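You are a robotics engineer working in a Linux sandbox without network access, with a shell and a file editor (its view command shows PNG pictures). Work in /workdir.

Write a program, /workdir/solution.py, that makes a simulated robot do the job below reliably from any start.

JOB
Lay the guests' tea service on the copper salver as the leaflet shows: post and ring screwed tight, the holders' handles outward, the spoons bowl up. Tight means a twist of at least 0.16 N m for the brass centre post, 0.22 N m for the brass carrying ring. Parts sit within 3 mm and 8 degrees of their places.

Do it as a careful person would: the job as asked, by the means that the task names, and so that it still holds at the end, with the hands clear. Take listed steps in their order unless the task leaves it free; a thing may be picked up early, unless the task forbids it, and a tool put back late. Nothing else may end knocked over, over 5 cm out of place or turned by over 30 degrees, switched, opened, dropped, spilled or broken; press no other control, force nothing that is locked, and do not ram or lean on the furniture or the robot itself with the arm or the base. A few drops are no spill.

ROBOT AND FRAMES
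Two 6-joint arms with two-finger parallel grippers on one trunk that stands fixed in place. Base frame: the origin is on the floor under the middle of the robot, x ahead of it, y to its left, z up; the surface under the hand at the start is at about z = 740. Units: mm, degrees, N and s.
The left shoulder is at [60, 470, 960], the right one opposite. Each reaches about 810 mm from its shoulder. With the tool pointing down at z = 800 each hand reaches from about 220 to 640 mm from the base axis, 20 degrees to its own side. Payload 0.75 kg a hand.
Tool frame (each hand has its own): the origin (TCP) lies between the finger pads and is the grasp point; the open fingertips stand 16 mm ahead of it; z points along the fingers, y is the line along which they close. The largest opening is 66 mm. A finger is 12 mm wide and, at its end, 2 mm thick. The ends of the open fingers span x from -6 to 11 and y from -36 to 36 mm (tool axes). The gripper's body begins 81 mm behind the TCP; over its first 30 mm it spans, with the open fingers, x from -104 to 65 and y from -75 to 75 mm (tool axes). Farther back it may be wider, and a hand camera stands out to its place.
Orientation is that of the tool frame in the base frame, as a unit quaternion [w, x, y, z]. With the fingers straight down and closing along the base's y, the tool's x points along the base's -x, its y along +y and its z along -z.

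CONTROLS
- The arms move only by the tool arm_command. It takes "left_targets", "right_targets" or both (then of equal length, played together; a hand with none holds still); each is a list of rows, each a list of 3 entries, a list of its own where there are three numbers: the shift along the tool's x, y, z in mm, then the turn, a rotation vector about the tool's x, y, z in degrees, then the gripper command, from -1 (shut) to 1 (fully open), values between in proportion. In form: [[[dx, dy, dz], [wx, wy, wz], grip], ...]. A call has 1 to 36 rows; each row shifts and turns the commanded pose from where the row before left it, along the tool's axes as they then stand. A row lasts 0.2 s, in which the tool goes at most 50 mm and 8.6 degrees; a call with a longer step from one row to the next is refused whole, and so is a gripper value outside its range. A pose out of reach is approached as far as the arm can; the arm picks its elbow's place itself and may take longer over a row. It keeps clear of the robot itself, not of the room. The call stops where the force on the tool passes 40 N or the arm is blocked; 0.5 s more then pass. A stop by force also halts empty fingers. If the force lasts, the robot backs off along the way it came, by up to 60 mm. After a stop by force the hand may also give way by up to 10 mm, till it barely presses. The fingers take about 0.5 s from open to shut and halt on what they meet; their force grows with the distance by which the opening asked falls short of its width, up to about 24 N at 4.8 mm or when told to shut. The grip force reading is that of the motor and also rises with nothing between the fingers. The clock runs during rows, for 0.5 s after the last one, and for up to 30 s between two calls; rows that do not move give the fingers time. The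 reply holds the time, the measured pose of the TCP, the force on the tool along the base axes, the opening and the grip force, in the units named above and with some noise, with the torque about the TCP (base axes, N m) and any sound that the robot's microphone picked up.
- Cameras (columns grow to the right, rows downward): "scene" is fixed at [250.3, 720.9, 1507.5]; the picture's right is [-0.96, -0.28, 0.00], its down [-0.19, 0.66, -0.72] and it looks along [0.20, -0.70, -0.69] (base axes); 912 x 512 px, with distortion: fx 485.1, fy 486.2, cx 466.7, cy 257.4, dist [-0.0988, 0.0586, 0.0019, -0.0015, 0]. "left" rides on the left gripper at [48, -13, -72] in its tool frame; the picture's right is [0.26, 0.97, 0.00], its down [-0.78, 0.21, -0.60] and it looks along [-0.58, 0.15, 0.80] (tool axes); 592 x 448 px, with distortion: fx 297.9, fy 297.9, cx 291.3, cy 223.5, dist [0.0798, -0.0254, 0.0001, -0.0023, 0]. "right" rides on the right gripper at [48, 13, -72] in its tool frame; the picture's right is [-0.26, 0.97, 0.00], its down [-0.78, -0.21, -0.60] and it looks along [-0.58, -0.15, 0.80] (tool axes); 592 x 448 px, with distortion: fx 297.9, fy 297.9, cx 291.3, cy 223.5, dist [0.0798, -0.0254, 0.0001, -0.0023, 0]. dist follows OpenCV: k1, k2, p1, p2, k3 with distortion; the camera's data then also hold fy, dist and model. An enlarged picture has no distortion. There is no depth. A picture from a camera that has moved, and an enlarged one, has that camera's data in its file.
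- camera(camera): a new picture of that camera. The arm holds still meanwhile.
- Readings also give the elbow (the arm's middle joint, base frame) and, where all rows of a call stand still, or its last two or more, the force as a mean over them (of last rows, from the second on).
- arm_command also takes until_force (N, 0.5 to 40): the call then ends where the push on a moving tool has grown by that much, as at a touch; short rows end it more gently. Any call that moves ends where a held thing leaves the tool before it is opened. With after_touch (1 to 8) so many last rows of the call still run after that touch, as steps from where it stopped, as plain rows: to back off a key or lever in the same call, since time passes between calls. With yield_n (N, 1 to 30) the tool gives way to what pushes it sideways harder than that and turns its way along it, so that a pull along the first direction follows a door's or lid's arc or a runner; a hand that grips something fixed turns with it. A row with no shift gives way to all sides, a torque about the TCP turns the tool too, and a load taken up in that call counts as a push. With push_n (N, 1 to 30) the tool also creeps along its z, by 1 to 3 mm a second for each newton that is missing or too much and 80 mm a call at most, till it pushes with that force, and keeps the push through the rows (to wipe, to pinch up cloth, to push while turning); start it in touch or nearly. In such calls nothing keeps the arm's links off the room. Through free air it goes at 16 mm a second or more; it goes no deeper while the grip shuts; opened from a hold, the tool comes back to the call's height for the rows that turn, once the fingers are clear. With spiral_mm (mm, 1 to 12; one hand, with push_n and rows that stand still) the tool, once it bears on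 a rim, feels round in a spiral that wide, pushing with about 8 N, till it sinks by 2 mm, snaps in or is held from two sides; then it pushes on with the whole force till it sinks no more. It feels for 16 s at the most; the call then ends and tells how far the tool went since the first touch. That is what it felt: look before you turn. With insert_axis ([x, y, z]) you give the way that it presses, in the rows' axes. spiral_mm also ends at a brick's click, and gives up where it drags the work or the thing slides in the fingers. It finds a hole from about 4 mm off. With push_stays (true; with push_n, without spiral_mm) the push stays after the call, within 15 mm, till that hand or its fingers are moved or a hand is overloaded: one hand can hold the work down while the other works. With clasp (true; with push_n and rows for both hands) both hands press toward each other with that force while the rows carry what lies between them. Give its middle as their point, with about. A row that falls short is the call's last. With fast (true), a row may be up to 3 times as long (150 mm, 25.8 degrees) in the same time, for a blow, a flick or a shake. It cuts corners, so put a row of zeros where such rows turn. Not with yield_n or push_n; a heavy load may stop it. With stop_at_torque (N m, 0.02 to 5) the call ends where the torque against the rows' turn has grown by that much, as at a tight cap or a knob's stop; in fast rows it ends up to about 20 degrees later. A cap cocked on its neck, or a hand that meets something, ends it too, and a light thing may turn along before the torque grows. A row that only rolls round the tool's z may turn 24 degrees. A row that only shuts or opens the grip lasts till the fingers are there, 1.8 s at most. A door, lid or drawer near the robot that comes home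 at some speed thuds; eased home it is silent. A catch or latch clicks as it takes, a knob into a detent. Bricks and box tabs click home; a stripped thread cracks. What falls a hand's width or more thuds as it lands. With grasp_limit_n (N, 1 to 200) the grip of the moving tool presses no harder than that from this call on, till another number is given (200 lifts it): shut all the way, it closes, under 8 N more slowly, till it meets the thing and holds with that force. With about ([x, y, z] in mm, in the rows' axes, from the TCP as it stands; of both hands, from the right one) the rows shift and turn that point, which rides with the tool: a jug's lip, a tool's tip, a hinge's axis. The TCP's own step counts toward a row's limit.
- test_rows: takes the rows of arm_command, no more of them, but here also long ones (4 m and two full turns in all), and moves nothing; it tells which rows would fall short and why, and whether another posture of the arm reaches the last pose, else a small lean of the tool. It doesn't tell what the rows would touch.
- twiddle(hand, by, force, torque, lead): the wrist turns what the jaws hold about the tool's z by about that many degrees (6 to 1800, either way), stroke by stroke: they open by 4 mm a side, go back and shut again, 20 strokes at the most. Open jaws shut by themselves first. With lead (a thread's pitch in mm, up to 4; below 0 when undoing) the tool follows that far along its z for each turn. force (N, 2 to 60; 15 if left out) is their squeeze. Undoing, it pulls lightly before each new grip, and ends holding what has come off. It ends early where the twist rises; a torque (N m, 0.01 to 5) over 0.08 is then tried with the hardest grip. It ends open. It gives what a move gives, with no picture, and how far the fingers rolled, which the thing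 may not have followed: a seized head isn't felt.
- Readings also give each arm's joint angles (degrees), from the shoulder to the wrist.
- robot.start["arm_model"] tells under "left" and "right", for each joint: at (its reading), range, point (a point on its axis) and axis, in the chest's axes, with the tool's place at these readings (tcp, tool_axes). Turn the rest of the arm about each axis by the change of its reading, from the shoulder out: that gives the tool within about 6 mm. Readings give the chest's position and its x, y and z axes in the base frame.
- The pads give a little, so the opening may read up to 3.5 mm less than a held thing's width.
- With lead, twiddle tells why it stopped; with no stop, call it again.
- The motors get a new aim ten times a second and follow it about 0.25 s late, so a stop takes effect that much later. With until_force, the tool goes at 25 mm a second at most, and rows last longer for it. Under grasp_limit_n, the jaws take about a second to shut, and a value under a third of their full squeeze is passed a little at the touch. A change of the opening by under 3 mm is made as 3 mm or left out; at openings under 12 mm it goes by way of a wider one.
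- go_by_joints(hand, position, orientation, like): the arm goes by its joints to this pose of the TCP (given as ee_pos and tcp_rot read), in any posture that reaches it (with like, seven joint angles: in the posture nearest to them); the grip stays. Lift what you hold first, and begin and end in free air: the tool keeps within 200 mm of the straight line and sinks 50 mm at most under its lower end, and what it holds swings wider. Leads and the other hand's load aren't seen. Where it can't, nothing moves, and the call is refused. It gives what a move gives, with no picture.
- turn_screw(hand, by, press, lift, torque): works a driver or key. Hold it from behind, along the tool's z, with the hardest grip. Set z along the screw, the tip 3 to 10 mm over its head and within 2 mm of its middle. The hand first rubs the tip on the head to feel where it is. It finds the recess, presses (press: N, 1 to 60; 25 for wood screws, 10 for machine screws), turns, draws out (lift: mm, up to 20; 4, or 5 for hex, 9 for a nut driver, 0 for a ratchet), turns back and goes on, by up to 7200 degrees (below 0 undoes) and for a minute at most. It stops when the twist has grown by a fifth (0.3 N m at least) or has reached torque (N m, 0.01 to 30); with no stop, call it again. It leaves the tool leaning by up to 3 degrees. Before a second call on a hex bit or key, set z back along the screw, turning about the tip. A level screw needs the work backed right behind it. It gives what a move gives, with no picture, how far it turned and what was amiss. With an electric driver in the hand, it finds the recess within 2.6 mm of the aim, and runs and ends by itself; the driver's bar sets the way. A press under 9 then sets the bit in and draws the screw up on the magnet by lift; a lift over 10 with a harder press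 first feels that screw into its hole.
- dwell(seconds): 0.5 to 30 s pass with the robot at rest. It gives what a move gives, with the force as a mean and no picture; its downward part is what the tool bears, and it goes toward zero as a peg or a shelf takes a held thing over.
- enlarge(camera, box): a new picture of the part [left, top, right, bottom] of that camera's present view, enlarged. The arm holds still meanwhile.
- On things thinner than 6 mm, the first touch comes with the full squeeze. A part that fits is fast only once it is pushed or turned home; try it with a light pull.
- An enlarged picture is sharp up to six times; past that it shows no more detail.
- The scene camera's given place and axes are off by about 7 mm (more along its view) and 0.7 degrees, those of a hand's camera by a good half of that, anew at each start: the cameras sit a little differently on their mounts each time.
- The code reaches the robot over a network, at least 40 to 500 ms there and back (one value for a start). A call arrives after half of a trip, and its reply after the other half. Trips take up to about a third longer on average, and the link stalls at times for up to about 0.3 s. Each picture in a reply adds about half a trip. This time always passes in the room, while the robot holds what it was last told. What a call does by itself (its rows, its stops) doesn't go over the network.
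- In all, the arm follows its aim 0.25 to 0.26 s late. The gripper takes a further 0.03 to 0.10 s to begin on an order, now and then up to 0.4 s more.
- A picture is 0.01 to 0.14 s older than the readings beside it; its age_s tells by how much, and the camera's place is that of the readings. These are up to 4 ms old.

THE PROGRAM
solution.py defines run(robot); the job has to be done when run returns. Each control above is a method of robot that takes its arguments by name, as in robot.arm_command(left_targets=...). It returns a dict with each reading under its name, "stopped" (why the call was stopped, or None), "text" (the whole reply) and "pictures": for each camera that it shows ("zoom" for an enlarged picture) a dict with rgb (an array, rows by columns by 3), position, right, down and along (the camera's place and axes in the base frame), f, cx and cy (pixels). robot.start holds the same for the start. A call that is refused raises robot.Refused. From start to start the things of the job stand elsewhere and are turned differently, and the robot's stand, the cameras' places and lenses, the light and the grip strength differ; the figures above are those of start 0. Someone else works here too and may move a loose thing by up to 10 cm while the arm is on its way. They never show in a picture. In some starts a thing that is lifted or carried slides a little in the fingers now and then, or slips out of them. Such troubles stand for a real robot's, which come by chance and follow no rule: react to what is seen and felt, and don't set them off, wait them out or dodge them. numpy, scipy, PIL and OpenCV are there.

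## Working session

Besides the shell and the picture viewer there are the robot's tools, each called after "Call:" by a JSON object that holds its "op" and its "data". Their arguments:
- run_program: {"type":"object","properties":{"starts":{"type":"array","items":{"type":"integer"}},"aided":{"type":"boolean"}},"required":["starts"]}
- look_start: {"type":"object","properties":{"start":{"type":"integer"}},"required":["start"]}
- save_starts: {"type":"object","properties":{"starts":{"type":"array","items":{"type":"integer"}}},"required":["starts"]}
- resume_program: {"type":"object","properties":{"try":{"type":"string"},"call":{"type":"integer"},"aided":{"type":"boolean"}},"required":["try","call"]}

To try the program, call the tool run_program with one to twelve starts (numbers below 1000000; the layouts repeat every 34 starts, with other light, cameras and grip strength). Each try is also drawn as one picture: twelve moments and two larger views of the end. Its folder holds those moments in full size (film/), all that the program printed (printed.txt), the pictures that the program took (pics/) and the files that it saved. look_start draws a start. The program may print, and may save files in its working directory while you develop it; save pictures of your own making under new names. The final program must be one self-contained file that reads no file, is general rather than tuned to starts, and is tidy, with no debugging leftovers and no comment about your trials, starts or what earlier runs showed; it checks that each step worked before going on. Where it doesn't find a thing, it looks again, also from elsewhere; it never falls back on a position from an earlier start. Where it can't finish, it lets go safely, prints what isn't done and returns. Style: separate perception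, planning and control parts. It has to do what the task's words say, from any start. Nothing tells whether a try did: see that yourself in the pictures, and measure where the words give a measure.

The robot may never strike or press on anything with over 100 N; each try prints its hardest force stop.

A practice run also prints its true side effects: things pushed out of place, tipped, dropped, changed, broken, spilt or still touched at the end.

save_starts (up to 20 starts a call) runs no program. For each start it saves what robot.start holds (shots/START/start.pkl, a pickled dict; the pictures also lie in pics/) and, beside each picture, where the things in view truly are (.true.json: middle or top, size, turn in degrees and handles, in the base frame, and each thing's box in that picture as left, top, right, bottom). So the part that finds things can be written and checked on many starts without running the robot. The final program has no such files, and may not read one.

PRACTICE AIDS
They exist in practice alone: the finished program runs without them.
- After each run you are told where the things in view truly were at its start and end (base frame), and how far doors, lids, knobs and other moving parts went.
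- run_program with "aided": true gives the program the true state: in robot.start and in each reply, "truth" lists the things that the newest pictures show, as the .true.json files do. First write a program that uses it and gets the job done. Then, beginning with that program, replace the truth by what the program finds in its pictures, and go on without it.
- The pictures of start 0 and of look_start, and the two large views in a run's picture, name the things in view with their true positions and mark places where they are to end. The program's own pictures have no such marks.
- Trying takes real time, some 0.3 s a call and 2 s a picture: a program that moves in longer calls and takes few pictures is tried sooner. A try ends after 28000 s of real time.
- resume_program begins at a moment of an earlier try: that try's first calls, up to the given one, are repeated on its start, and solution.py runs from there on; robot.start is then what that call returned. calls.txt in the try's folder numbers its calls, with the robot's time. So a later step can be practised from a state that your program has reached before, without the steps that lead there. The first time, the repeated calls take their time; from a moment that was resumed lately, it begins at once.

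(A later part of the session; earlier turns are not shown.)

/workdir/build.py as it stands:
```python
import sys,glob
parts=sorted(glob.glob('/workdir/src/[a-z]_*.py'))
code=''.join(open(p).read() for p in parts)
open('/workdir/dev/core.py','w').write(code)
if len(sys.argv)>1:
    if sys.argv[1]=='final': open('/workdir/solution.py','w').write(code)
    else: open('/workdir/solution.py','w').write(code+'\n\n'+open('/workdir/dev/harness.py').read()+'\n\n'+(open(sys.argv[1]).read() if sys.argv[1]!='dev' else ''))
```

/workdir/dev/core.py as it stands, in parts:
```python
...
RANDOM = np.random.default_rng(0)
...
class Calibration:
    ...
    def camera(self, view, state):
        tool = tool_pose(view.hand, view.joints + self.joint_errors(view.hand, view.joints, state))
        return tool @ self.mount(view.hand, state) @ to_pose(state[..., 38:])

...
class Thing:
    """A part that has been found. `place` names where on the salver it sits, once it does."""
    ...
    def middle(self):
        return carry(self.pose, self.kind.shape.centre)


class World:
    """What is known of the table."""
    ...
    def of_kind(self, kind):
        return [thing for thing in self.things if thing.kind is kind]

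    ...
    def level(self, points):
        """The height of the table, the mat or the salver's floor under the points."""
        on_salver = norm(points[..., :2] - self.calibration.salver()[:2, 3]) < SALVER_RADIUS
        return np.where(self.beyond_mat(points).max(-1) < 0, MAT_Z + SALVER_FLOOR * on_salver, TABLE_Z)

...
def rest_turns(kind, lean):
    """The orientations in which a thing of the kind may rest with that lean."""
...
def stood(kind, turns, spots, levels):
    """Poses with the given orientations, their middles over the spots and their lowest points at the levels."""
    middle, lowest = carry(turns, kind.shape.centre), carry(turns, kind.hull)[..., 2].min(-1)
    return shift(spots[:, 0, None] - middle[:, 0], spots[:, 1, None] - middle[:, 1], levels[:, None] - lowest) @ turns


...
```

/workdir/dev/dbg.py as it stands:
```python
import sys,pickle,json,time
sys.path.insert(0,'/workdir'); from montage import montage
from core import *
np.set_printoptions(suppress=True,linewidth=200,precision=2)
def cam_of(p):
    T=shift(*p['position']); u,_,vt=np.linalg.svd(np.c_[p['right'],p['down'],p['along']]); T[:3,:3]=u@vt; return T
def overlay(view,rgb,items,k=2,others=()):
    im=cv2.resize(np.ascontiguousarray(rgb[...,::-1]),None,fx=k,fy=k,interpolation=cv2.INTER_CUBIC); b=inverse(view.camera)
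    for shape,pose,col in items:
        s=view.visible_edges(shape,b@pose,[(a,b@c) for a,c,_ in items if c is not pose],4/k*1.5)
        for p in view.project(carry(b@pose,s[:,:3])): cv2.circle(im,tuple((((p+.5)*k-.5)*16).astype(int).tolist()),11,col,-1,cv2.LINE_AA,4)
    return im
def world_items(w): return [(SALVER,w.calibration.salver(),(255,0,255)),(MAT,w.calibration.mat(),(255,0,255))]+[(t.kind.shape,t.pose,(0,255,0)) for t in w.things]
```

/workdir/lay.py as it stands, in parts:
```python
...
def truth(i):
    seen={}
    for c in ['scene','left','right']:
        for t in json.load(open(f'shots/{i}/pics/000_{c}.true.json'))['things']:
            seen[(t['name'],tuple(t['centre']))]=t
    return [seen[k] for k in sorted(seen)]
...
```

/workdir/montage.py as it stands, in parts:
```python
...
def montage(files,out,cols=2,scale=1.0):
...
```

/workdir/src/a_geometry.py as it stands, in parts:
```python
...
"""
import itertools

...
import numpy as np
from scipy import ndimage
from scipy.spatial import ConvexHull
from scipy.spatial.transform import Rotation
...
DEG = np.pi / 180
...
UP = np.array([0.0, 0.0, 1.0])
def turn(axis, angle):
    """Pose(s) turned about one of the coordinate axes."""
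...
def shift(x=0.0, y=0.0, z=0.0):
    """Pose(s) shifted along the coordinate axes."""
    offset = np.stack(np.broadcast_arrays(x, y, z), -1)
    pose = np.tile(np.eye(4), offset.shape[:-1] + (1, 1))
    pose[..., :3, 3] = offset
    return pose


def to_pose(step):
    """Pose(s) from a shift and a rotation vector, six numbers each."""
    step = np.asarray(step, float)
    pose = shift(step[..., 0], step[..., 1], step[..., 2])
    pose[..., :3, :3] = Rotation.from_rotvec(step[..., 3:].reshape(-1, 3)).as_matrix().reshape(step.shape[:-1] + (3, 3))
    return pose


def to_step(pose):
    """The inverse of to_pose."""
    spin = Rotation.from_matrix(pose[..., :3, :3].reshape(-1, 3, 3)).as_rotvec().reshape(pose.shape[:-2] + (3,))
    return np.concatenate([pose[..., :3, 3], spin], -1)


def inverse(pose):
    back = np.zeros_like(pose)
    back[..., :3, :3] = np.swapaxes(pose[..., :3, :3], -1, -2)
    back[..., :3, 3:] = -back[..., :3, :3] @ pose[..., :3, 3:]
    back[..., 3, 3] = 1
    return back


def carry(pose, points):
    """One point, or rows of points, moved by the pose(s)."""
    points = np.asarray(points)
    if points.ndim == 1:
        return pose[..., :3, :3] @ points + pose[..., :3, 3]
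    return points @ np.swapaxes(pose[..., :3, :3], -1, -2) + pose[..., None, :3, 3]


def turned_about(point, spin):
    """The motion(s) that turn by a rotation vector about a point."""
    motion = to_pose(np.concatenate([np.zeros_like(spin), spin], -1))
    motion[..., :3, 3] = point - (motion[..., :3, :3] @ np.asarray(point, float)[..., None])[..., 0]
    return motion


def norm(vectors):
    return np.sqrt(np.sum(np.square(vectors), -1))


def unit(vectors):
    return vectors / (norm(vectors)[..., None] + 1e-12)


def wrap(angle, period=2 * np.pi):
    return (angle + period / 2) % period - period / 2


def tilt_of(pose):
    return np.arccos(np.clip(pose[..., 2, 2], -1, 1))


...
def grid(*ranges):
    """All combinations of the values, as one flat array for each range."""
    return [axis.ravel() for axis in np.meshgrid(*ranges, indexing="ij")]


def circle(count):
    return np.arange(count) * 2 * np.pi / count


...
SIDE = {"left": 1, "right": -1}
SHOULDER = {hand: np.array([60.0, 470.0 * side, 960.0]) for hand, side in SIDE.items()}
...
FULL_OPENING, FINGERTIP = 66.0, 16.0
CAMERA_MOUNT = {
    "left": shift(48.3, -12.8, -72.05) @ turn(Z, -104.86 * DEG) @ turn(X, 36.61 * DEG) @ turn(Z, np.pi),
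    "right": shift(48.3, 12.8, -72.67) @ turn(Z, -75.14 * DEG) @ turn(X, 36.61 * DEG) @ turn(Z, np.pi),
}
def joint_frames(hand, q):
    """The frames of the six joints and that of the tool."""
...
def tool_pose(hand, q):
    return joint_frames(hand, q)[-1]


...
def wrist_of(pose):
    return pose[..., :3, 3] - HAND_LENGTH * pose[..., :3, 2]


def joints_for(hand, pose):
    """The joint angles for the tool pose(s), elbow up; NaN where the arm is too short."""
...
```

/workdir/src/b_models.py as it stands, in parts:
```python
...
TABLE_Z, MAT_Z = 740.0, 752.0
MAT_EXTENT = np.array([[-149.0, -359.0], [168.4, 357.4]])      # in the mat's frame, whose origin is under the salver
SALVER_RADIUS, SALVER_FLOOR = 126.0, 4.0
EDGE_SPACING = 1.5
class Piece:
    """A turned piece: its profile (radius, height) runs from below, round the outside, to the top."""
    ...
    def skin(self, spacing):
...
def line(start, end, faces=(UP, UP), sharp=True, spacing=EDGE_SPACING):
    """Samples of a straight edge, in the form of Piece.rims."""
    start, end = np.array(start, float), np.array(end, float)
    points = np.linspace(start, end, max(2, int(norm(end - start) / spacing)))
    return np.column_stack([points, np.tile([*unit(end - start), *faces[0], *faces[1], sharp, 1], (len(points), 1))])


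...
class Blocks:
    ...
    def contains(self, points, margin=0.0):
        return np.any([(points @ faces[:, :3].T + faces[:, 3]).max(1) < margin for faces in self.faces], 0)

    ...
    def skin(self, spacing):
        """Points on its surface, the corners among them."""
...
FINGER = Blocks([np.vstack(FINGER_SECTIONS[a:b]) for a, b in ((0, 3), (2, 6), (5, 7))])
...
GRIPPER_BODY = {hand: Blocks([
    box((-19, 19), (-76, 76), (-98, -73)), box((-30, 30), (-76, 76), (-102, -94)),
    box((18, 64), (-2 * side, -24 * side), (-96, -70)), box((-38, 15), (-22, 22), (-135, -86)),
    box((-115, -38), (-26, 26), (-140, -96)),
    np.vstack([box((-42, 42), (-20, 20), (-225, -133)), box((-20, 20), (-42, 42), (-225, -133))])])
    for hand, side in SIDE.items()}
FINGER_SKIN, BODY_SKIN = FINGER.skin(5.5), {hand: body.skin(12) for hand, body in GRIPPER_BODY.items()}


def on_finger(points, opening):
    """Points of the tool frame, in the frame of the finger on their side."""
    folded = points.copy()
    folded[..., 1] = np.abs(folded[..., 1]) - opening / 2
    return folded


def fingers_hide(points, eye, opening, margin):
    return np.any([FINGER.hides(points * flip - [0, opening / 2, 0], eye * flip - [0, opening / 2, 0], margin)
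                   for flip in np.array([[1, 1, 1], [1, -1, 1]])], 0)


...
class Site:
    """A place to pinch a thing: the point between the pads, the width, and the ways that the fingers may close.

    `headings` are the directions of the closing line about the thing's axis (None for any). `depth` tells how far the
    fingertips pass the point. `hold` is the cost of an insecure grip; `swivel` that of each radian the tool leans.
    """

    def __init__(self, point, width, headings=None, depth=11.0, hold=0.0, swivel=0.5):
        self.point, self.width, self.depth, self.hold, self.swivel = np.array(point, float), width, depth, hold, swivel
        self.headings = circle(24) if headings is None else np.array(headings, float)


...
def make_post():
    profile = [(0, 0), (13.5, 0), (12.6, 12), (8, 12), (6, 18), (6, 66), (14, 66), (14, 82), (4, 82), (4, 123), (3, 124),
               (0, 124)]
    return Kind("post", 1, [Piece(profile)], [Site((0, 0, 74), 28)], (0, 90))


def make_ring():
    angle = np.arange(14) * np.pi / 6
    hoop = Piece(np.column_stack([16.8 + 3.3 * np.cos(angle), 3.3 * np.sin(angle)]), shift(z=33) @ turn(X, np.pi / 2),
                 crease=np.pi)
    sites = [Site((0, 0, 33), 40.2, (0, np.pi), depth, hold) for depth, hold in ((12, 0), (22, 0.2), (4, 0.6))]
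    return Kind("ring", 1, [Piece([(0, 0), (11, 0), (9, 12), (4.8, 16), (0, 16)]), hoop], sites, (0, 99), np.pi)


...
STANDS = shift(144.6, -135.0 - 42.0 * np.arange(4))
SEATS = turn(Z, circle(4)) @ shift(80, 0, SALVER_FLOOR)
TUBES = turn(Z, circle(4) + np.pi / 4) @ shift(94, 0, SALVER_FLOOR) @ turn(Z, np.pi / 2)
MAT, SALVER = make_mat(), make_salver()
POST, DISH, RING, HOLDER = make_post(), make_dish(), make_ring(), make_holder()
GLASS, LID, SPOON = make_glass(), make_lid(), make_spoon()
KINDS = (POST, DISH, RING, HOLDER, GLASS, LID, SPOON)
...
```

View /workdir/v/m.png

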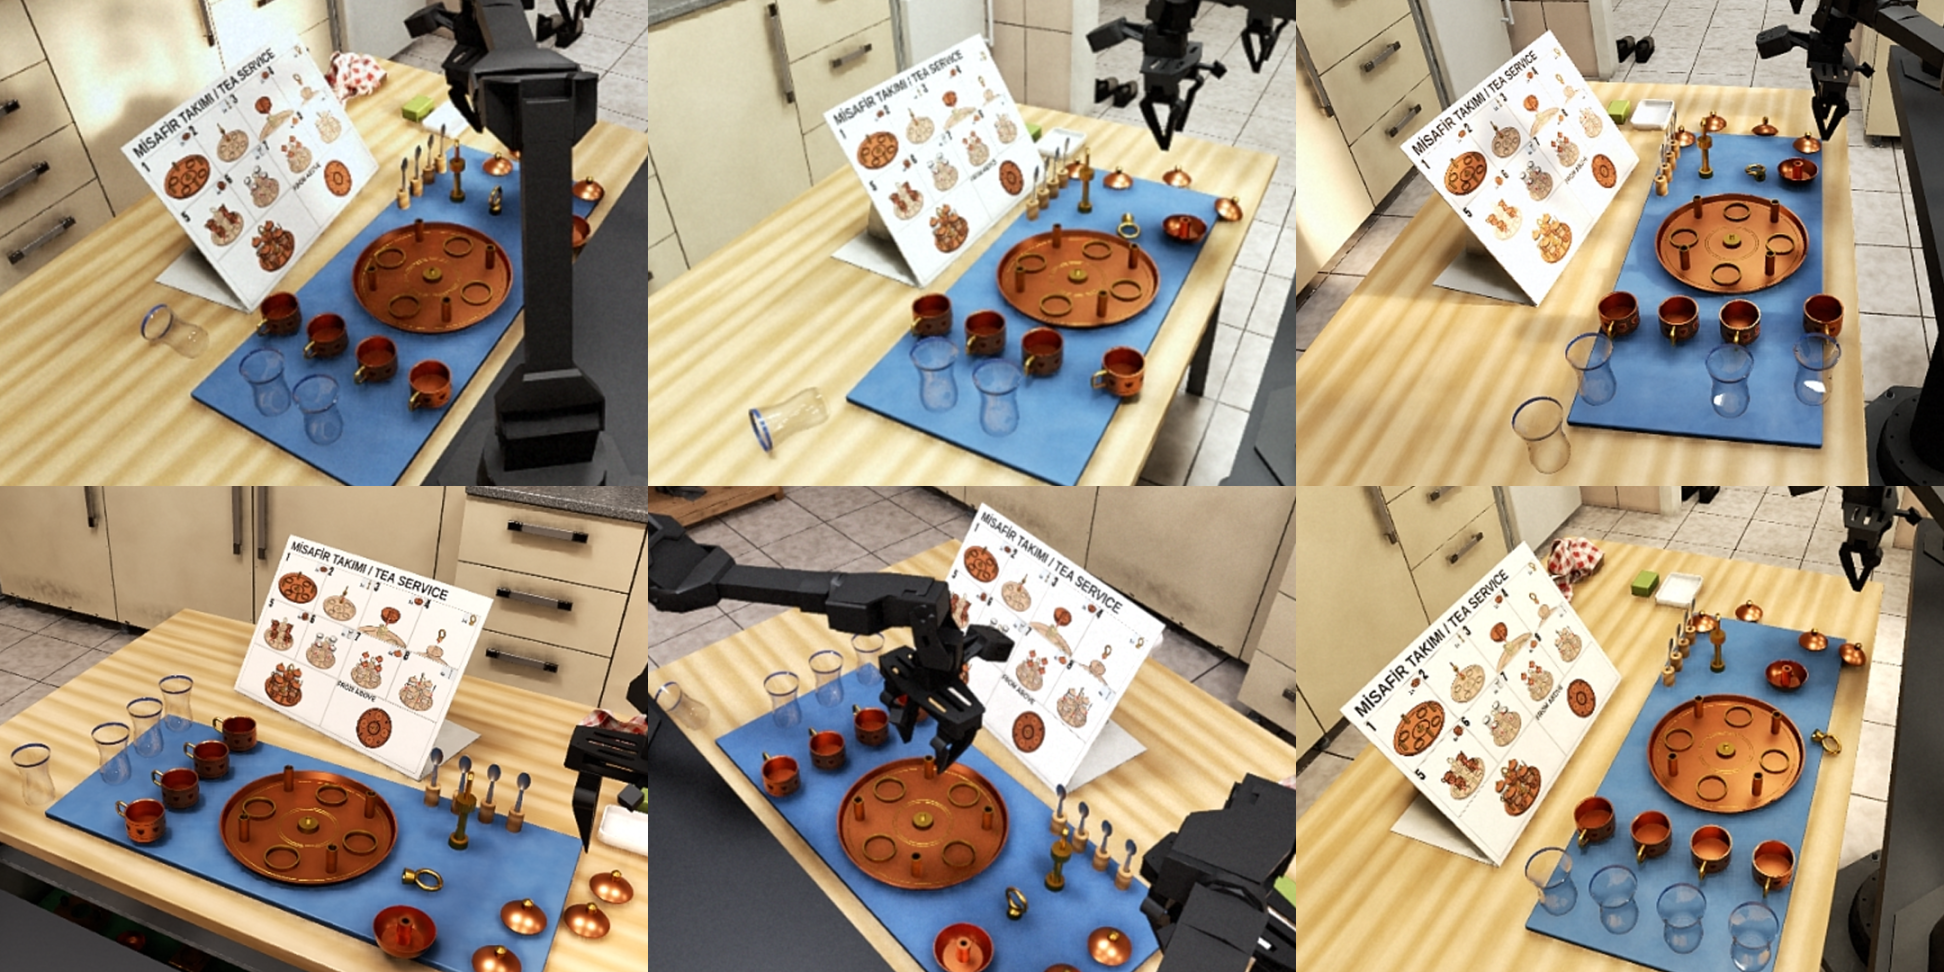

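```bash
cd /workdir && cat > src/d_planning.py <<'E'


# ======================================================================================================================
# Planning
# ======================================================================================================================

JOINT_LOW = np.array([-130, -95, 19, -110, 14, -166]) * DEG
JOINT_HIGH = np.array([130, 66, 166, 110, 121, 166]) * DEG
JOINT_EASE = np.array([10, 10, 22, 50, 18, 20]) * DEG       # nearer than this to a limit, a posture is less welcome
LONGEST_SPAN, EASY_SPAN = 604.0, 596.0                      # from the shoulder to the wrist
CARRY_HEIGHT = 852.0                                        # over all loose things but the post, wherever they may be
HOVER = 12.0


def strain(joints):
    """A cost that grows towards the limits of the joints; infinite beyond them."""
    room = np.minimum(joints - JOINT_LOW, JOINT_HIGH - joints)
    return np.where(np.all(room > 0, -1), np.sum(np.maximum(1 - room / JOINT_EASE, 0) ** 2, -1), np.inf)


def within_reach(hand, tools, point=np.zeros(3), span=LONGEST_SPAN):
    """The tool pose(s), leaned about a point of the tool as far as the arm's length demands, and those leans."""
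    pivot = carry(tools, point)
    to_wrist, to_shoulder = wrist_of(tools) - pivot, SHOULDER[hand] - pivot
    a, b = norm(to_wrist), norm(to_shoulder)
    lean = np.maximum(np.arccos(np.clip(np.sum(to_wrist * to_shoulder, -1) / (a * b), -1, 1))
                      - np.arccos(np.clip((a * a + b * b - span ** 2) / (2 * a * b), -1, 1)), 0)
    return turned_about(pivot, unit(np.cross(to_wrist, to_shoulder)) * lean[..., None]) @ tools, lean


def between(start, end, count):
    """Poses along the straight way from one pose to another, both included."""
    share = np.linspace(0, 1, count)[:, None]
    poses = start @ to_pose(share * to_step(inverse(start) @ end))
    poses[:, :3, 3] = start[:3, 3] + share * (end[:3, 3] - start[:3, 3])
    return poses


class Clutter:
    """A height map of all that the arm has to keep clear of, grown by several margins."""

    STEP, LOW, SIZE = 2.5, np.array([0.0, -700.0]), np.array([400, 640])
    MARGINS = (2.5, 5, 7.5, 10, 15)
    FINGER_COSTS = np.array([np.inf, 2, 0.8, 0.3, 0.1, 0])          # by the number of margins that are kept
    BODY_COSTS = np.array([np.inf, np.inf, 3, 1.2, 0.4, 0])

    def __init__(self, world, without=None, unseen=0.0):
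        cells = np.column_stack(grid(*(low + self.STEP * np.arange(size) for low, size in zip(self.LOW, self.SIZE)), [0]))
        mat, salver = world.calibration.mat(), world.calibration.salver()
        x, y, _ = carry(inverse(mat), cells).T
        skins = [carry(thing.pose, thing.kind.skin) for thing in world.things]
        beside = [points[:, 1].min() - 12 for points in (carry(inverse(mat), skin) for skin in skins)
                  if points[:, 0].max() > LEAFLET_FOOT and points[:, 1].min() > 100]
        leaflet = (x > LEAFLET_FOOT) & (y > LEAFLET_SPAN[0]) & (y < min(beside + [LEAFLET_SPAN[1]]))
        tops = np.max([np.where(leaflet, np.minimum(TABLE_Z + 2.5 * (x - LEAFLET_FOOT), 1020), unseen),
                       np.where((x > LEAFLET_FOOT - 15) & (y <= LEAFLET_SPAN[0] - 100), TABLE_Z + 50, 0),
                       np.where(cells[:, 0] < 178, 838, 0)]
                      + [np.where(norm(cells[:, :2] - shoulder[:2]) < 95, 1030, 0) for shoulder in SHOULDER.values()], 0)
        points = np.vstack([carry(salver, SALVER_SKIN), carry(mat, MAT_SKIN)]
                           + [skin for skin, thing in zip(skins, world.things) if thing is not without])
        np.maximum.at(tops, self.cells(points), points[:, 2])
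        layers = [layer.reshape(self.SIZE).astype(np.float32) for layer in (tops, world.level(cells))]
        self.maps = []
        for margin in self.MARGINS:
            disc = cv2.getStructuringElement(cv2.MORPH_ELLIPSE, (2 * int(margin / self.STEP) + 1,) * 2)
            self.maps.append(np.maximum(cv2.dilate(layers[0], disc) + margin,
                                        cv2.dilate(layers[1], disc) + 0.3 * margin).ravel())

    def cells(self, points):
        i, j = (np.clip((points[..., axis] - np.float32(self.LOW[axis])) * np.float32(1 / self.STEP) + np.float32(0.5),
                        0, int(self.SIZE[axis]) - 1).astype(np.int32) for axis in (X, Y))
        return i * int(self.SIZE[1]) + j

    def margins_kept(self, points, sag=0.0):
        """For each set of points, how many of the margins all of them keep."""
        cells, heights = self.cells(points), points[..., 2] - np.float32(sag)
        kept, live = np.full(len(points), len(self.maps)), np.arange(len(points))
        for heightmap in self.maps[::-1]:
            live = live[np.any(heights[live] < heightmap[cells[live]], 1)]
            kept[live] -= 1
        return kept

    def room(self, hand, joints, openings, load=np.zeros((0, 3))):
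        """The margins that the fingers and their load keep, and those that the rest of the arm keeps."""
        frames = joint_frames(hand, joints)
        tools = frames[-1].astype(np.float32)
        finger, kept = FINGER_SKIN.astype(np.float32), []
        for side in (1, -1):
            moved = tools @ shift(y=side * np.broadcast_to(openings, len(tools)) / 2).astype(np.float32)
            kept.append(self.margins_kept(carry(moved, finger * np.float32([1, side, 1]))))
        kept.append(self.margins_kept(carry(tools, load.astype(np.float32))))
        body = np.concatenate([carry(tools, BODY_SKIN[hand].astype(np.float32)),
                               carry(frames[3].astype(np.float32), FOREARM_SKIN.astype(np.float32))], 1)
        return np.min(kept, 0), self.margins_kept(body, 4.0)

    def cost(self, hand, joints, openings):
        fingers, body = self.room(hand, joints, openings)
        return self.FINGER_COSTS[fingers] + self.BODY_COSTS[body]


class Grasp:
    """One or many ways to hold a thing: the tool's pose in the thing's frame, and what goes with it."""

    def __init__(self, pose, width, back, cost):
        self.pose, self.width, self.back, self.cost = pose, width, back, cost
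        self.opening = np.minimum(width + 16, FULL_OPENING)

    def __getitem__(self, index):
        return Grasp(self.pose[index], self.width[index], self.back[index], self.cost[index])

    @property
    def coaxial(self):
        """Whether the tool's axis is the thing's, as it has to be for screwing."""
        return (tilt_of(self.pose) > 175 * DEG) & (norm(inverse(self.pose)[..., :2, 3] + 40 * inverse(self.pose)[..., :2, 2]) < 2.5)


def touches(kind, pose, opening, margin):
    """Whether the gripper at a pose in the thing's frame comes within the margin of the thing."""
    points = carry(inverse(pose), kind.skin).astype(np.float32)
    near = on_finger(points[(np.abs(points[:, 0]) < 32) & (points[:, 2] < FINGERTIP + 3)], opening)
    return (FINGER.contains(near[near[:, 1] > -3], margin).any()
            or any(body.contains(points[points[:, 2] < -62], 6).any() for body in GRIPPER_BODY.values()))


@functools.cache
def grasps_of(kind):
    """The grasps in which only the pads touch a thing of the kind; for a round one, those with one heading."""
    pitches = np.r_[np.arange(-75, 76, 7.5), np.arange(90, 271, 15)] * DEG
    rows = []
    for site in kind.sites:
        for heading, pitch in itertools.product(site.headings if kind.period else [0.0], pitches):
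            pose = (shift(*site.point) @ turn(Z, heading - np.pi / 2) @ turn(Y, np.pi + pitch)
                    @ shift(-site.aside, 0, site.depth - FINGERTIP))
            back = max(40, FINGERTIP + 15 - carry(inverse(pose), kind.hull)[:, 2].min())
            grasp = Grasp(pose, site.width, back, site.hold + site.swivel * abs(wrap(pitch)))
            if not (touches(kind, pose, site.width + 2, 0)
                    or any(touches(kind, pose @ shift(z=-gap), grasp.opening, 2) for gap in (0, 25))):
                rows.append((grasp.pose, grasp.width, grasp.back, grasp.cost))
    return Grasp(*map(np.array, zip(*rows)))


def handling_costs(clutter, hand, poses, grasps, depth):
    """The cost of taking a thing from each of the poses, or of leaving it there, with each of the grasps.

    `depth` is how far the thing has to move straight up or down there.
    """
    tools = poses[:, None] @ grasps.pose
    costs = np.where(tools[..., 2, 2] < -0.15, 0.3 * (1 + tools[..., 2, 2]) + 2 * np.abs(tools[..., 2, 1]), np.inf)
    live = np.nonzero(np.isfinite(costs))
    costs[live] += strain(joints_for(hand, tools[live]))
    for share_back, rise, most_lean in ((0, depth, 2.5), (0, depth + HOVER, 5), (0, 0, 1), (0.5, 0, 4), (1, 0, 8)):
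        live = np.nonzero(np.isfinite(costs))
        for part in np.array_split(np.arange(len(live[0])), len(live[0]) // 500 + 1):
            index = live[0][part], live[1][part]
            station, lean = within_reach(hand, shift(z=rise) @ tools[index] @ shift(z=-share_back * grasps.back[index[1]]))
            joints = joints_for(hand, station)
            cost = np.where(lean < most_lean * DEG, 0.2 * strain(joints) + 0.3 * lean / (most_lean * DEG), np.inf)
            fine = np.isfinite(cost)
            if not rise and fine.any():
                cost[fine] += (1 - 0.6 * share_back) * clutter.cost(hand, joints[fine], grasps.opening[index[1]][fine])
            costs[index] += cost
    return costs


class Place:
    """Where a thing may be put: its pose, the turns about its axis that will do, with their costs, and its depth."""

    def __init__(self, pose, depth=0.0, spins=(0.0,), spin_costs=0.0, name=None, threaded=False):
        self.pose, self.depth, self.name, self.threaded = pose, depth, name, threaded
        self.poses, self.spin_costs = pose @ turn(Z, spins), np.broadcast_to(spin_costs, len(spins))

    def costs(self, clutter, hand, grasps):
        costs = handling_costs(clutter, hand, self.poses, grasps, self.depth) + self.spin_costs[:, None]
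        return np.where(grasps.coaxial, costs, np.inf) if self.threaded else costs


ANY_SPIN = circle(24)
DEPTHS = {POST: 10.0, DISH: 42.0, RING: 8.0, HOLDER: 7.0, GLASS: 22.0, LID: 6.0, SPOON: 40.0}


def places_for(world, kind):
    """The places of a kind on the salver, from the hardest to reach to the easiest."""
    salver = world.calibration.salver()
    poses = salver @ {POST: shift(z=[12]), DISH: shift(z=[94]), RING: shift(z=[128]), HOLDER: SEATS,
                      GLASS: SEATS @ shift(z=12.5), LID: SEATS @ shift(z=92.6), SPOON: TUBES}[kind]
    below = {GLASS: HOLDER, LID: GLASS}.get(kind)
    for thing in world.of_kind(below):
        if thing.place is not None:
            poses[thing.place, :2, 3] = carry(thing.pose, below.height * UP)[:2]
    spins = np.array([0, -2, 2]) * DEG if kind is HOLDER else ANY_SPIN
    spin_costs = {HOLDER: 0.3 * np.abs(spins) / DEG, SPOON: 0.8 * np.abs(wrap(spins - SPOON_SPIN, np.pi))}.get(kind, 0.0)
    places = [Place(pose, DEPTHS[kind], spins, spin_costs, name, kind in (POST, RING)) for name, pose in enumerate(poses)]
    return sorted(places, key=lambda place: -min(norm(place.pose[:2, 3] - shoulder[:2]) for shoulder in SHOULDER.values()))


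def origin_of(world, thing):
    """The place that a thing is to be taken from. An upright spoon turns a little to suit the fingers."""
    kind, upright = thing.kind, tilt_of(thing.pose) < 20 * DEG
    if kind is SPOON and upright:
        spins = np.arange(-30, 31, 15) * DEG
        return Place(thing.pose, DEPTHS[kind], spins, 2 * np.abs(spins))
    on_salver = norm(thing.middle[:2] - world.calibration.salver()[:2, 3]) < SALVER_RADIUS
    return Place(thing.pose, DEPTHS[kind] * on_salver, (0.0,) if kind.period else ANY_SPIN)


def stopovers(world, thing, lean=0):
    """Free places where the thing may be set down to be taken anew, those first that both hands reach."""
    kind, mat, salver = thing.kind, world.calibration.mat(), world.calibration.salver()
    others = np.vstack([carry(other.pose, other.kind.hull) for other in world.others(thing)] + [carry(mat, MAT_SKIN)])
    if kind is SPOON:
        return [Place(pose, DEPTHS[kind], ANY_SPIN) for pose in np.vstack([salver @ TUBES, mat @ STANDS])
                if all(norm(other.pose[:2, 3] - pose[:2, 3]) > 12 for other in world.of_kind(kind))]
    radius = norm(kind.hull[:, :2]).max() if lean == 0 else kind.shape.radius
    spots = carry(mat, np.column_stack(grid(*(np.arange(low + radius + 4, high - radius - 4, 12)
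                                              for low, high in MAT_EXTENT.T), [0])))
    free = np.minimum(cKDTree(others[:, :2]).query(spots[:, :2])[0], norm(spots[:, :2] - salver[:2, 3]) - SALVER_RADIUS)
    farthest = np.max([norm(spots[:, :2] - shoulder[:2]) for shoulder in SHOULDER.values()], 0)
    order = np.argsort(farthest - 3 * np.minimum(free - radius, 45))
    chosen = []
    for spot in spots[order[free[order] > radius + 10]]:
        if len(chosen) < 12 and all(norm(spot - other) > 50 for other in chosen):
            chosen.append(spot)
    if lean:
        return [Place(pose) for spot in chosen[:4]
                for pose in stood(kind, rest_turns(kind, lean), spot[None], spot[None, 2])[0, ::7]]
    return [Place(shift(*spot), 0.0, circle(12) if kind.period else ANY_SPIN) for spot in chosen]


class Transfer:
    """A plan to take a thing with one hand and put it down; `via` is the place, if that isn't yet its own."""

    def __init__(self, cost, thing=None, hand=None, via=None, grasp_costs=None):
        self.cost, self.thing, self.hand, self.via, self.grasp_costs = cost, thing, hand, via, grasp_costs


def plan_transfer(world, things, place, penalties):
    """The best way to bring one of the things to the place, or at least nearer to it; None if there is none.

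    `penalties` maps a thing and a hand to the cost of each grasp that earlier failures add.
    """
    kind = things[0].kind
    grasps, clutters = grasps_of(kind), {thing: Clutter(world, thing) for thing in things}
    taking = {(thing, hand): origin_of(world, thing).costs(clutters[thing], hand, grasps).min(0) + grasps.cost
              + penalties.get((thing, hand), 0) for thing in things for hand in SIDE}
    clutter = clutters[things[0]] if len(things) == 1 else Clutter(world)
    leaving = {hand: place.costs(clutter, hand, grasps).min(0) for hand in SIDE}
    plans = [Transfer((costs + leaving[hand]).min(), thing, hand, None, leaving[hand])
             for (thing, hand), costs in taking.items()]
    best = min(plans, key=lambda plan: plan.cost)
    for thing in sorted(things, key=lambda thing: min(taking[thing, hand].min() for hand in SIDE)):
        if min(taking[thing, hand].min() for hand in SIDE) + RELAY_COST > best.cost:
            break
        for via in stopovers(world, thing):
            there = {hand: via.costs(clutters[thing], hand, grasps) for hand in SIDE}
            if not kind.period:
                there = {hand: costs.min(0, keepdims=True) for hand, costs in there.items()}
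            onward = np.min([(there[hand] + leaving[hand] + grasps.cost).min(1) for hand in SIDE], 0)
            for hand in SIDE:
                totals = (there[hand] + taking[thing, hand]).min(1) + onward + RELAY_COST
                if totals.min() < best.cost:
                    spin = totals.argmin()
                    stop = Place(via.poses[spin], via.depth) if kind.period else via
                    best = Transfer(totals.min(), thing, hand, stop, there[hand][spin])
            if best.cost < 2 * RELAY_COST:
                return best
    if np.isfinite(best.cost):
        return best
    return plan_righting(world, things, taking, clutters)


RELAY_COST = 4.0


def plan_righting(world, things, taking, clutters):
    """A transfer that leaves one of the things more upright, or at least easier to get at; None if there is none."""
    best = Transfer(np.inf)
    for thing in things:
        for lean in (lean for lean in thing.kind.rests if lean * DEG < tilt_of(thing.pose) + 10 * DEG and lean < 110):
            for via, hand in itertools.product(stopovers(world, thing, lean), SIDE):
                if np.isfinite(taking[thing, hand]).any() and norm(via.pose[:2, 3] - thing.pose[:2, 3]) > 30:
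                    there = via.costs(clutters[thing], hand, grasps_of(thing.kind)).min(0)
                    best = min(best, Transfer((there + taking[thing, hand]).min() + lean / 10, thing, hand, via, there),
                               key=lambda plan: plan.cost)
    return best if np.isfinite(best.cost) else None


def plan_grip(world, plan, penalty, near=None):
    """The grasp for a transfer and the tool's pose for it, if need be near a given one; None if there is none."""
    origin, grasps = origin_of(world, plan.thing), grasps_of(plan.thing.kind)
    costs = origin.costs(Clutter(world, plan.thing), plan.hand, grasps) + grasps.cost + plan.grasp_costs + penalty
    tools = origin.poses[:, None] @ grasps.pose
    if near is not None:
        costs += 4 * norm(to_step(inverse(near) @ tools)[..., 3:]) + 0.02 * norm(tools[..., :3, 3] - near[:3, 3])
    spin, index = np.unravel_index(costs.argmin(), costs.shape)
    return (index, tools[spin, index]) if np.isfinite(costs.min()) else None


def plan_release(clutter, hand, grasp, places, near=None):
    """The first of the places that a held thing can be put in, and its pose there; None if there is none."""
    for place in places:
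        costs = place.costs(clutter, hand, grasp[None])[:, 0]
        if near is not None:
            costs += 4 * norm(to_step(inverse(near) @ place.poses @ grasp.pose)[..., 3:])
        if np.isfinite(costs.min()):
            return place, place.poses[costs.argmin()]
    return None


def rising(hand, joints, rise):
    """The joint angles along the way straight up; the tool leans where the arm would be too short."""
    start = tool_pose(hand, joints)
    span = np.linspace(max(norm(wrist_of(start) - SHOULDER[hand]), EASY_SPAN), EASY_SPAN, 9)
    way = np.unwrap(np.vstack([joints, joints_for(hand, within_reach(
        hand, shift(z=np.linspace(0, rise, 9)) @ start, span=span)[0])[1:]]), axis=0)
    way = way[:np.argmax(np.r_[np.isnan(way).any(1), True])]
    return np.clip(way, np.minimum(JOINT_LOW, joints), np.maximum(JOINT_HIGH, joints))


def plan_route(clutter, hand, start, goal, opening, load=np.zeros((0, 3)), lowest=CARRY_HEIGHT):
    """Legs of joint angles from start to goal: up, across and down, as low as is free; None if no height is."""
    hanging = np.vstack([FINGER.corners + [0, opening / 2, 0], -FINGER.corners * [-1, 1, -1] - [0, opening / 2, 0], load])
    for height in np.arange(lowest, 1130, 22):
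        up, down = (rising(hand, end, max(0, height - carry(tool_pose(hand, end), hanging)[:, 2].min()))
                    for end in (start, goal))
        across = np.linspace(up[-1], down[-1], int(np.abs(down[-1] - up[-1]).max() / (1.5 * DEG)) + 3)
        kept = [np.minimum(*clutter.room(hand, leg, opening, load)) for leg in (up, across, down)]
        if kept[1].min() == len(clutter.MARGINS) and all(leg.min() >= min(leg[0], 3) for leg in kept[::2]):
            return [up, across, down[::-1]]
    return None


SIGHT_SPAN, SIGHT_CELLS = np.array([0.88, 0.66]), 41        # the tangents of half the cameras' angles of view


@functools.cache
def sight_of(hand):
    """Which directions of a hand's camera the open fingers leave free."""
    rays = np.column_stack(grid(*(np.linspace(-span, span, SIGHT_CELLS) for span in SIGHT_SPAN), [1]))
    hidden = fingers_hide(carry(CAMERA_MOUNT[hand], 300 * rays), CAMERA_MOUNT[hand][:3, 3], FULL_OPENING, 5)
    return np.pad(~hidden.reshape(SIGHT_CELLS, SIGHT_CELLS)[1:-1, 1:-1], 1)


def coverage(hand, cameras, spots):
    """How well, from 0 to 1, a camera at each of the poses shows what stands at each of the spots."""
    shown = 1
    for height in (0, 45):
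        ahead = carry(inverse(cameras), spots + height * UP)
        slant = ahead[..., :2] / np.maximum(ahead[..., 2:], 1) / SIGHT_SPAN
        index = np.round((np.clip(slant, -1, 1) + 1) * (SIGHT_CELLS - 1) / 2).astype(int)
        shown = shown * sight_of(hand)[index[..., 0], index[..., 1]]
    distance = norm(spots - cameras[..., None, :3, 3])
    steepness = (cameras[..., None, 2, 3] - spots[:, 2]) / distance
    return shown * np.clip((450 - distance) / 170, 0, 1) * np.clip((steepness - 0.45) / 0.25, 0, 1)


def plan_look(clutter, hand, joints, spots, needs, earlier=(), distances=(220, 340)):
    """The posture whose picture does most for the spots' needs, and its gain.

    It keeps away from the places of the earlier views' cameras.
    """
    count = 5000
    targets = spots[RANDOM.choice(len(spots), count, p=needs / needs.sum())]
    azimuth, spin, slant, distance = RANDOM.uniform([0, 0, 0, distances[0]], [2 * np.pi, 2 * np.pi, 0.8, distances[1]],
                                                    (count, 4)).T
    cameras = (shift(*targets.T) @ turn(Z, azimuth) @ turn(Y, np.pi + slant) @ turn(Z, spin) @ shift(z=-distance)
               @ turn(X, -20 * DEG))
    postures = joints_for(hand, cameras @ inverse(CAMERA_MOUNT[hand]))
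    live = np.flatnonzero(strain(postures) < 0.5)[:600]
    live = live[np.minimum(*clutter.room(hand, postures[live], FULL_OPENING)) == len(clutter.MARGINS)]
    if not len(live):
        return None, 0.0
    gains = coverage(hand, cameras[live], spots) @ needs
    merits = gains * (1 - 0.05 * np.abs(postures[live] - joints).max(1))
    for view in earlier:
        merits *= np.clip(norm(cameras[live, :3, 3] - view.camera[:3, 3]) / 120, 0.3, 1)
    return postures[live[merits.argmax()]], gains[merits.argmax()]
E
python3 - <<'E'
p='/workdir/src/b_models.py'; s=open(p).read()
s=s.replace('''SALVER_RADIUS, SALVER_FLOOR''','''LEAFLET_FOOT, LEAFLET_SPAN = 198.0, (-260.0, 345.0)            # the strip behind the mat in which the leaflet leans
SALVER_RADIUS, SALVER_FLOOR''',1)
s=s.replace('''    fingertips pass the point. `hold` is the cost of an insecure grip; `swivel` that of each radian the tool leans.
    """

    def __init__(self, point, width, headings=None, depth=11.0, hold=0.0, swivel=0.5):
        self.point, self.width, self.depth, self.hold, self.swivel = np.array(point, float), width, depth, hold, swivel
''','''    fingertips pass the point, and `aside` where it lies along the tool's x. `hold` is the cost of an insecure grip;
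    `swivel` that of each radian the tool leans.
    """

    def __init__(self, point, width, headings=None, depth=11.0, hold=0.0, swivel=0.5, aside=3.0):
        self.point, self.width, self.depth, self.aside = np.array(point, float), width, depth, aside
        self.hold, self.swivel = hold, swivel
''')
s=s.replace("[Site((0, 0, 74), 28)]","[Site((0, 0, 74), 28, aside=0)]")
s=s.replace("sites = [Site((0, 0, 33), 40.2, (0, np.pi), depth, hold) for depth, hold in ((12, 0), (22, 0.2), (4, 0.6))]",
"sites = [Site((0, 0, 33), 40.2, (0, np.pi), depth, hold, aside=aside)\n             for depth, hold, aside in ((12, 0, 0), (20, 0.4, 0), (3, 1, 1), (3, 1, 6))]")
s=s.replace('''POST, DISH, RING, HOLDER =''','''MAT_SKIN, SALVER_SKIN = (np.vstack([piece.skin(4.5) for piece in shape.pieces]) for shape in (MAT, SALVER))
SALVER_SKIN = SALVER_SKIN[SALVER_SKIN[:, 2] > SALVER_FLOOR + 1]
SPOON_SPIN = 0.0        # the leaflet turns the hollow of each bowl along a radius of the salver
POST, DISH, RING, HOLDER =''')
s=s.replace('''

def on_finger(''','''
FOREARM_SKIN = Piece([(28, -200), (28, 0)]).skin(25)


def on_finger(''').replace("GRIPPER_BODY.items()}\n\nFOREARM","GRIPPER_BODY.items()}\nFOREARM")
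open(p,'w').write(s)
p='/workdir/src/a_geometry.py'; s=open(p).read()
s=s.replace("import itertools","import functools\nimport itertools").replace("from scipy import ndimage\n","").replace("import ConvexHull","import ConvexHull, cKDTree")
open(p,'w').write(s)
E
cat > dev/t3.py <<'E'
# offline planning feasibility from truth layouts
from dbg import *
import os; os.chdir('/workdir'); from lay import truth
def world_of(i,ringlie=None):
    T=truth(i); w=World(); c=[t for t in T if 'salver' in t['name']][0]['centre']; w.calibration.state[32:34]=c[:2]; M=w.calibration.mat(); rng=np.random.default_rng(i)
    for t in T:
        n=t['name'].split()[-1]; k={'holder':HOLDER,'glass':GLASS,'lid':LID,'dish':DISH}.get(n)
        if k is None: continue
        yaw=t['yaw']*DEG; R=turn(Z,yaw)
        if t['tilt']>60: R=turn(Z,yaw+np.pi/2*(1 if i%2 else -1))@turn(X,t['tilt']*DEG)
        elif t['tilt']>3:
            d=carry(inverse(M),np.array(t['centre'],float)); out=np.array([-1.,0,0]) if d[0]<-135 else np.array([0,np.sign(d[1]),0])
            R=turned_about(np.zeros(3),np.cross(UP,out)*t['tilt']*DEG)@R
        P=shift(*(np.array(t['centre'])-carry(R,k.shape.centre)))@R
        w.things.append(Thing(k,P))
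    w.things+=[Thing(LID,M@shift(139,-318)) for _ in range(4-len(w.of_kind(LID)))]
    w.things+=[Thing(SPOON,s@turn(Z,np.pi/2)) for s in M@STANDS]+[Thing(POST,M@shift(73,-205))]
    if i%2: R=stood(RING,turn(Z,[rng.uniform(0,6.3)])@turn(X,99*DEG),carry(M,[[-4,-190.,0]]),np.array([MAT_Z]))[0,0]
    else: R=M@shift(-4,-205)@turn(Z,rng.uniform(0,3))
    w.things.append(Thing(RING,R)); return w
if __name__=='__main__':
  for k in KINDS: t=time.time(); print(k.name,len(grasps_of(k).width),round(time.time()-t,1),end='; ')
  print()
  for i in map(int,sys.argv[1:]):
    w=world_of(i); o=f'{i} {w.calibration.state[32:34]}: '; t0=time.time()
    for k in KINDS:
        o+=' |'+k.name[:3]
        for n in [p.name for p in places_for(w,k)]:
            for att in range(4):
                pl=[p for p in places_for(w,k) if p.name==n][0]
                P=plan_transfer(w,[t for t in w.of_kind(k) if t.place is None],pl,{})
                if P is None: o+=f' {n}:NONE'; break
                gi,tool=plan_grip(w,P,0); g=grasps_of(k)[gi]; cl=Clutter(w,P.thing)
                r=plan_release(cl,P.hand,g,[P.via or pl]); P.thing.pose=r[1]
                a=joints_for(P.hand,within_reach(P.hand,shift(z=50)@tool)[0]); b=joints_for(P.hand,within_reach(P.hand,shift(z=r[0].depth+HOVER)@r[1]@g.pose)[0])
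                rt=plan_route(cl,P.hand,a,b,g.width,carry(inverse(g.pose),k.skin))
                o+=f" {n}{P.hand[0].upper()}{'~' if P.via else ''}{P.cost:.1f}(w{g.width:.0f},{180-tilt_of(g.pose)/DEG:.0f}°)"+('' if rt else 'NOROUTE')
                if P.via is None: P.thing.place=n; break
    print(o,round(time.time()-t0),'s',flush=True)
E
python3 build.py; cd dev; timeout 550 python3 t3.py 0 23 15
```

```text
post 30 0.0; dish 16 0.0; ring 272 0.1; holder 1458 1.0; glass 50 0.0; lid 57 0.0; spoon 120 0.1; 
0 [485.  70.]:  |pos 0R~5.5(w28,8°) 0L1.5(w28,0°) |dis 0R0.6(w18,38°) |rin 0R~11.9(w40,45°) 0L2.5(w40,0°) |hol 0L~0.5(w56,38°) 0R~0.0(w56,0°) 0R~0.0(w56,0°) 0R~0.0(w56,0°) 3R0.3(w56,22°) 1L1.1(w56,15°) 2L1.1(w56,15°) |gla 0L~0.0(w57,0°) 0L~0.0(w57,0°) 0L~0.0(w57,0°) 0L~0.0(w57,0°) 3L2.2(w57,15°) 1L0.0(w57,0°) 2L0.0(w57,0°) |lid 0R2.4(w13,52°) 3R0.2(w13,15°) 1R~4.3(w13,0°) 1L0.3(w13,22°) 2R0.2(w13,22°) |spo 3R2.6(w5,52°) 0R~5.9(w5,38°) 0L0.8(w5,15°) 2R2.1(w5,45°) 1R~1.6(w5,45°) 1R~0.5(w5,38°) 1R~0.3(w5,30°) 1R~0.3(w5,22°) 123 s
23 [435.  20.]:  |pos 0R~4.8(w28,30°) 0L0.5(w28,0°) |dis 0R0.3(w18,15°) |rin 0R~3.3(w40,60°) 0R~7.7(w40,30°) 0L3.1(w40,0°) |hol 0L~15.9(w3,38°) 0L7.2(w3,38°) 3L~5.9(w56,38°) 3R0.3(w56,22°) 2L1.1(w56,15°) 1L1.0(w56,15°) |gla 0L2.9(w42,60°) 3L~5.1(w57,30°) 3R0.2(w57,8°) 2L0.0(w57,0°) 1L0.1(w57,0°) |lid 0R0.5(w13,38°) 3R0.0(w13,0°) 2R0.0(w13,0°) 1R0.7(w13,45°) |spo 3R0.9(w5,15°) 0R~6.0(w5,45°) 0L0.9(w5,8°) 2R0.8(w5,15°) 1R1.6(w5,22°) 42 s
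15 [535. 170.]:  |pos 0R~4.5(w28,38°) 0L0.0(w28,0°) |dis 0L0.4(w18,22°) |rin 0L~7.8(w40,60°) 0L0.1(w40,0°) |hol 0L~0.2(w56,22°) 0L~0.0(w56,0°) 0L~0.0(w56,0°) 0L~0.0(w56,0°) 3L3.2(w56,30°) 1L1.1(w56,15°) 2L1.7(w56,15°) |gla 0L3.4(w57,15°) 3L0.8(w57,8°) 1L0.4(w57,15°) 2L1.2(w42,52°) |lid 0L0.8(w13,30°) 3R0.8(w13,52°) 1R~5.1(w13,0°) 1L1.1(w13,38°) 2R1.6(w13,52°) |spo 3R~10.8(w5,52°) 3L3.9(w5,22°) 0R~10.7(w19,60°) 0L1.2(w5,8°) 2:NONE 1:NONE 43 s
```

```bash
cd /workdir/dev && python3 - <<'E'
from dbg import *
L=pickle.load(open('../runs/008_start2/log.pkl','rb')); ims=[]
for e in L:
    if e['tag'].startswith('grip') and e['r']['left_finger_gap']>30:
        p=e['pic']; im=np.ascontiguousarray(p['rgb'][...,::-1]); im=(255*(im/255.)**.55).astype(np.uint8); k=760/im.shape[1]; im=cv2.resize(im,None,fx=k,fy=k,interpolation=cv2.INTER_CUBIC)
        C=e['C']; print(e['tag'],im.shape,p['f'],p['cx'],p['cy'],np.round(p['along'],3),np.round(C[:3,2],3))
        sc=L[0]
        B=GRIPPER_BODY['left']
        def pr(P):
            q=carry(inverse(C)@e['true']['left'],P); return (p['f']*q[...,:2]/q[...,2:]+[p['cx'],p['cy']])*k
        for blk in B.corners[:40].reshape(-1,8,3):
            for a in range(8):
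                for b in (1,2,4):
                    cv2.line(im,tuple(pr(blk[a]).astype(int).tolist()),tuple(pr(blk[a^b]).astype(int).tolist()),(0,255,0),1,cv2.LINE_AA)
        cv2.circle(im,tuple(pr(np.array([[0,0,16.]]))[0].astype(int).tolist()),3,(0,0,255),-1)
        ims.append(im)
montage(ims,'../v/m.png',2)
E
```

```text
grip0 (428, 760, 3) 1867.3 549.3 718.9 [ 0.56  0.59 -0.59] [ 0.55  0.59 -0.59]
grip90 (428, 760, 3) 1867.3 549.3 718.9 [ 0.56  0.59 -0.59] [ 0.55  0.59 -0.59]
grip180 (428, 760, 3) 1867.3 549.3 718.9 [ 0.56  0.59 -0.59] [ 0.55  0.59 -0.59]
grip270 (428, 760, 3) 1867.3 549.3 718.9 [ 0.56  0.59 -0.59] [ 0.55  0.59 -0.59]
```

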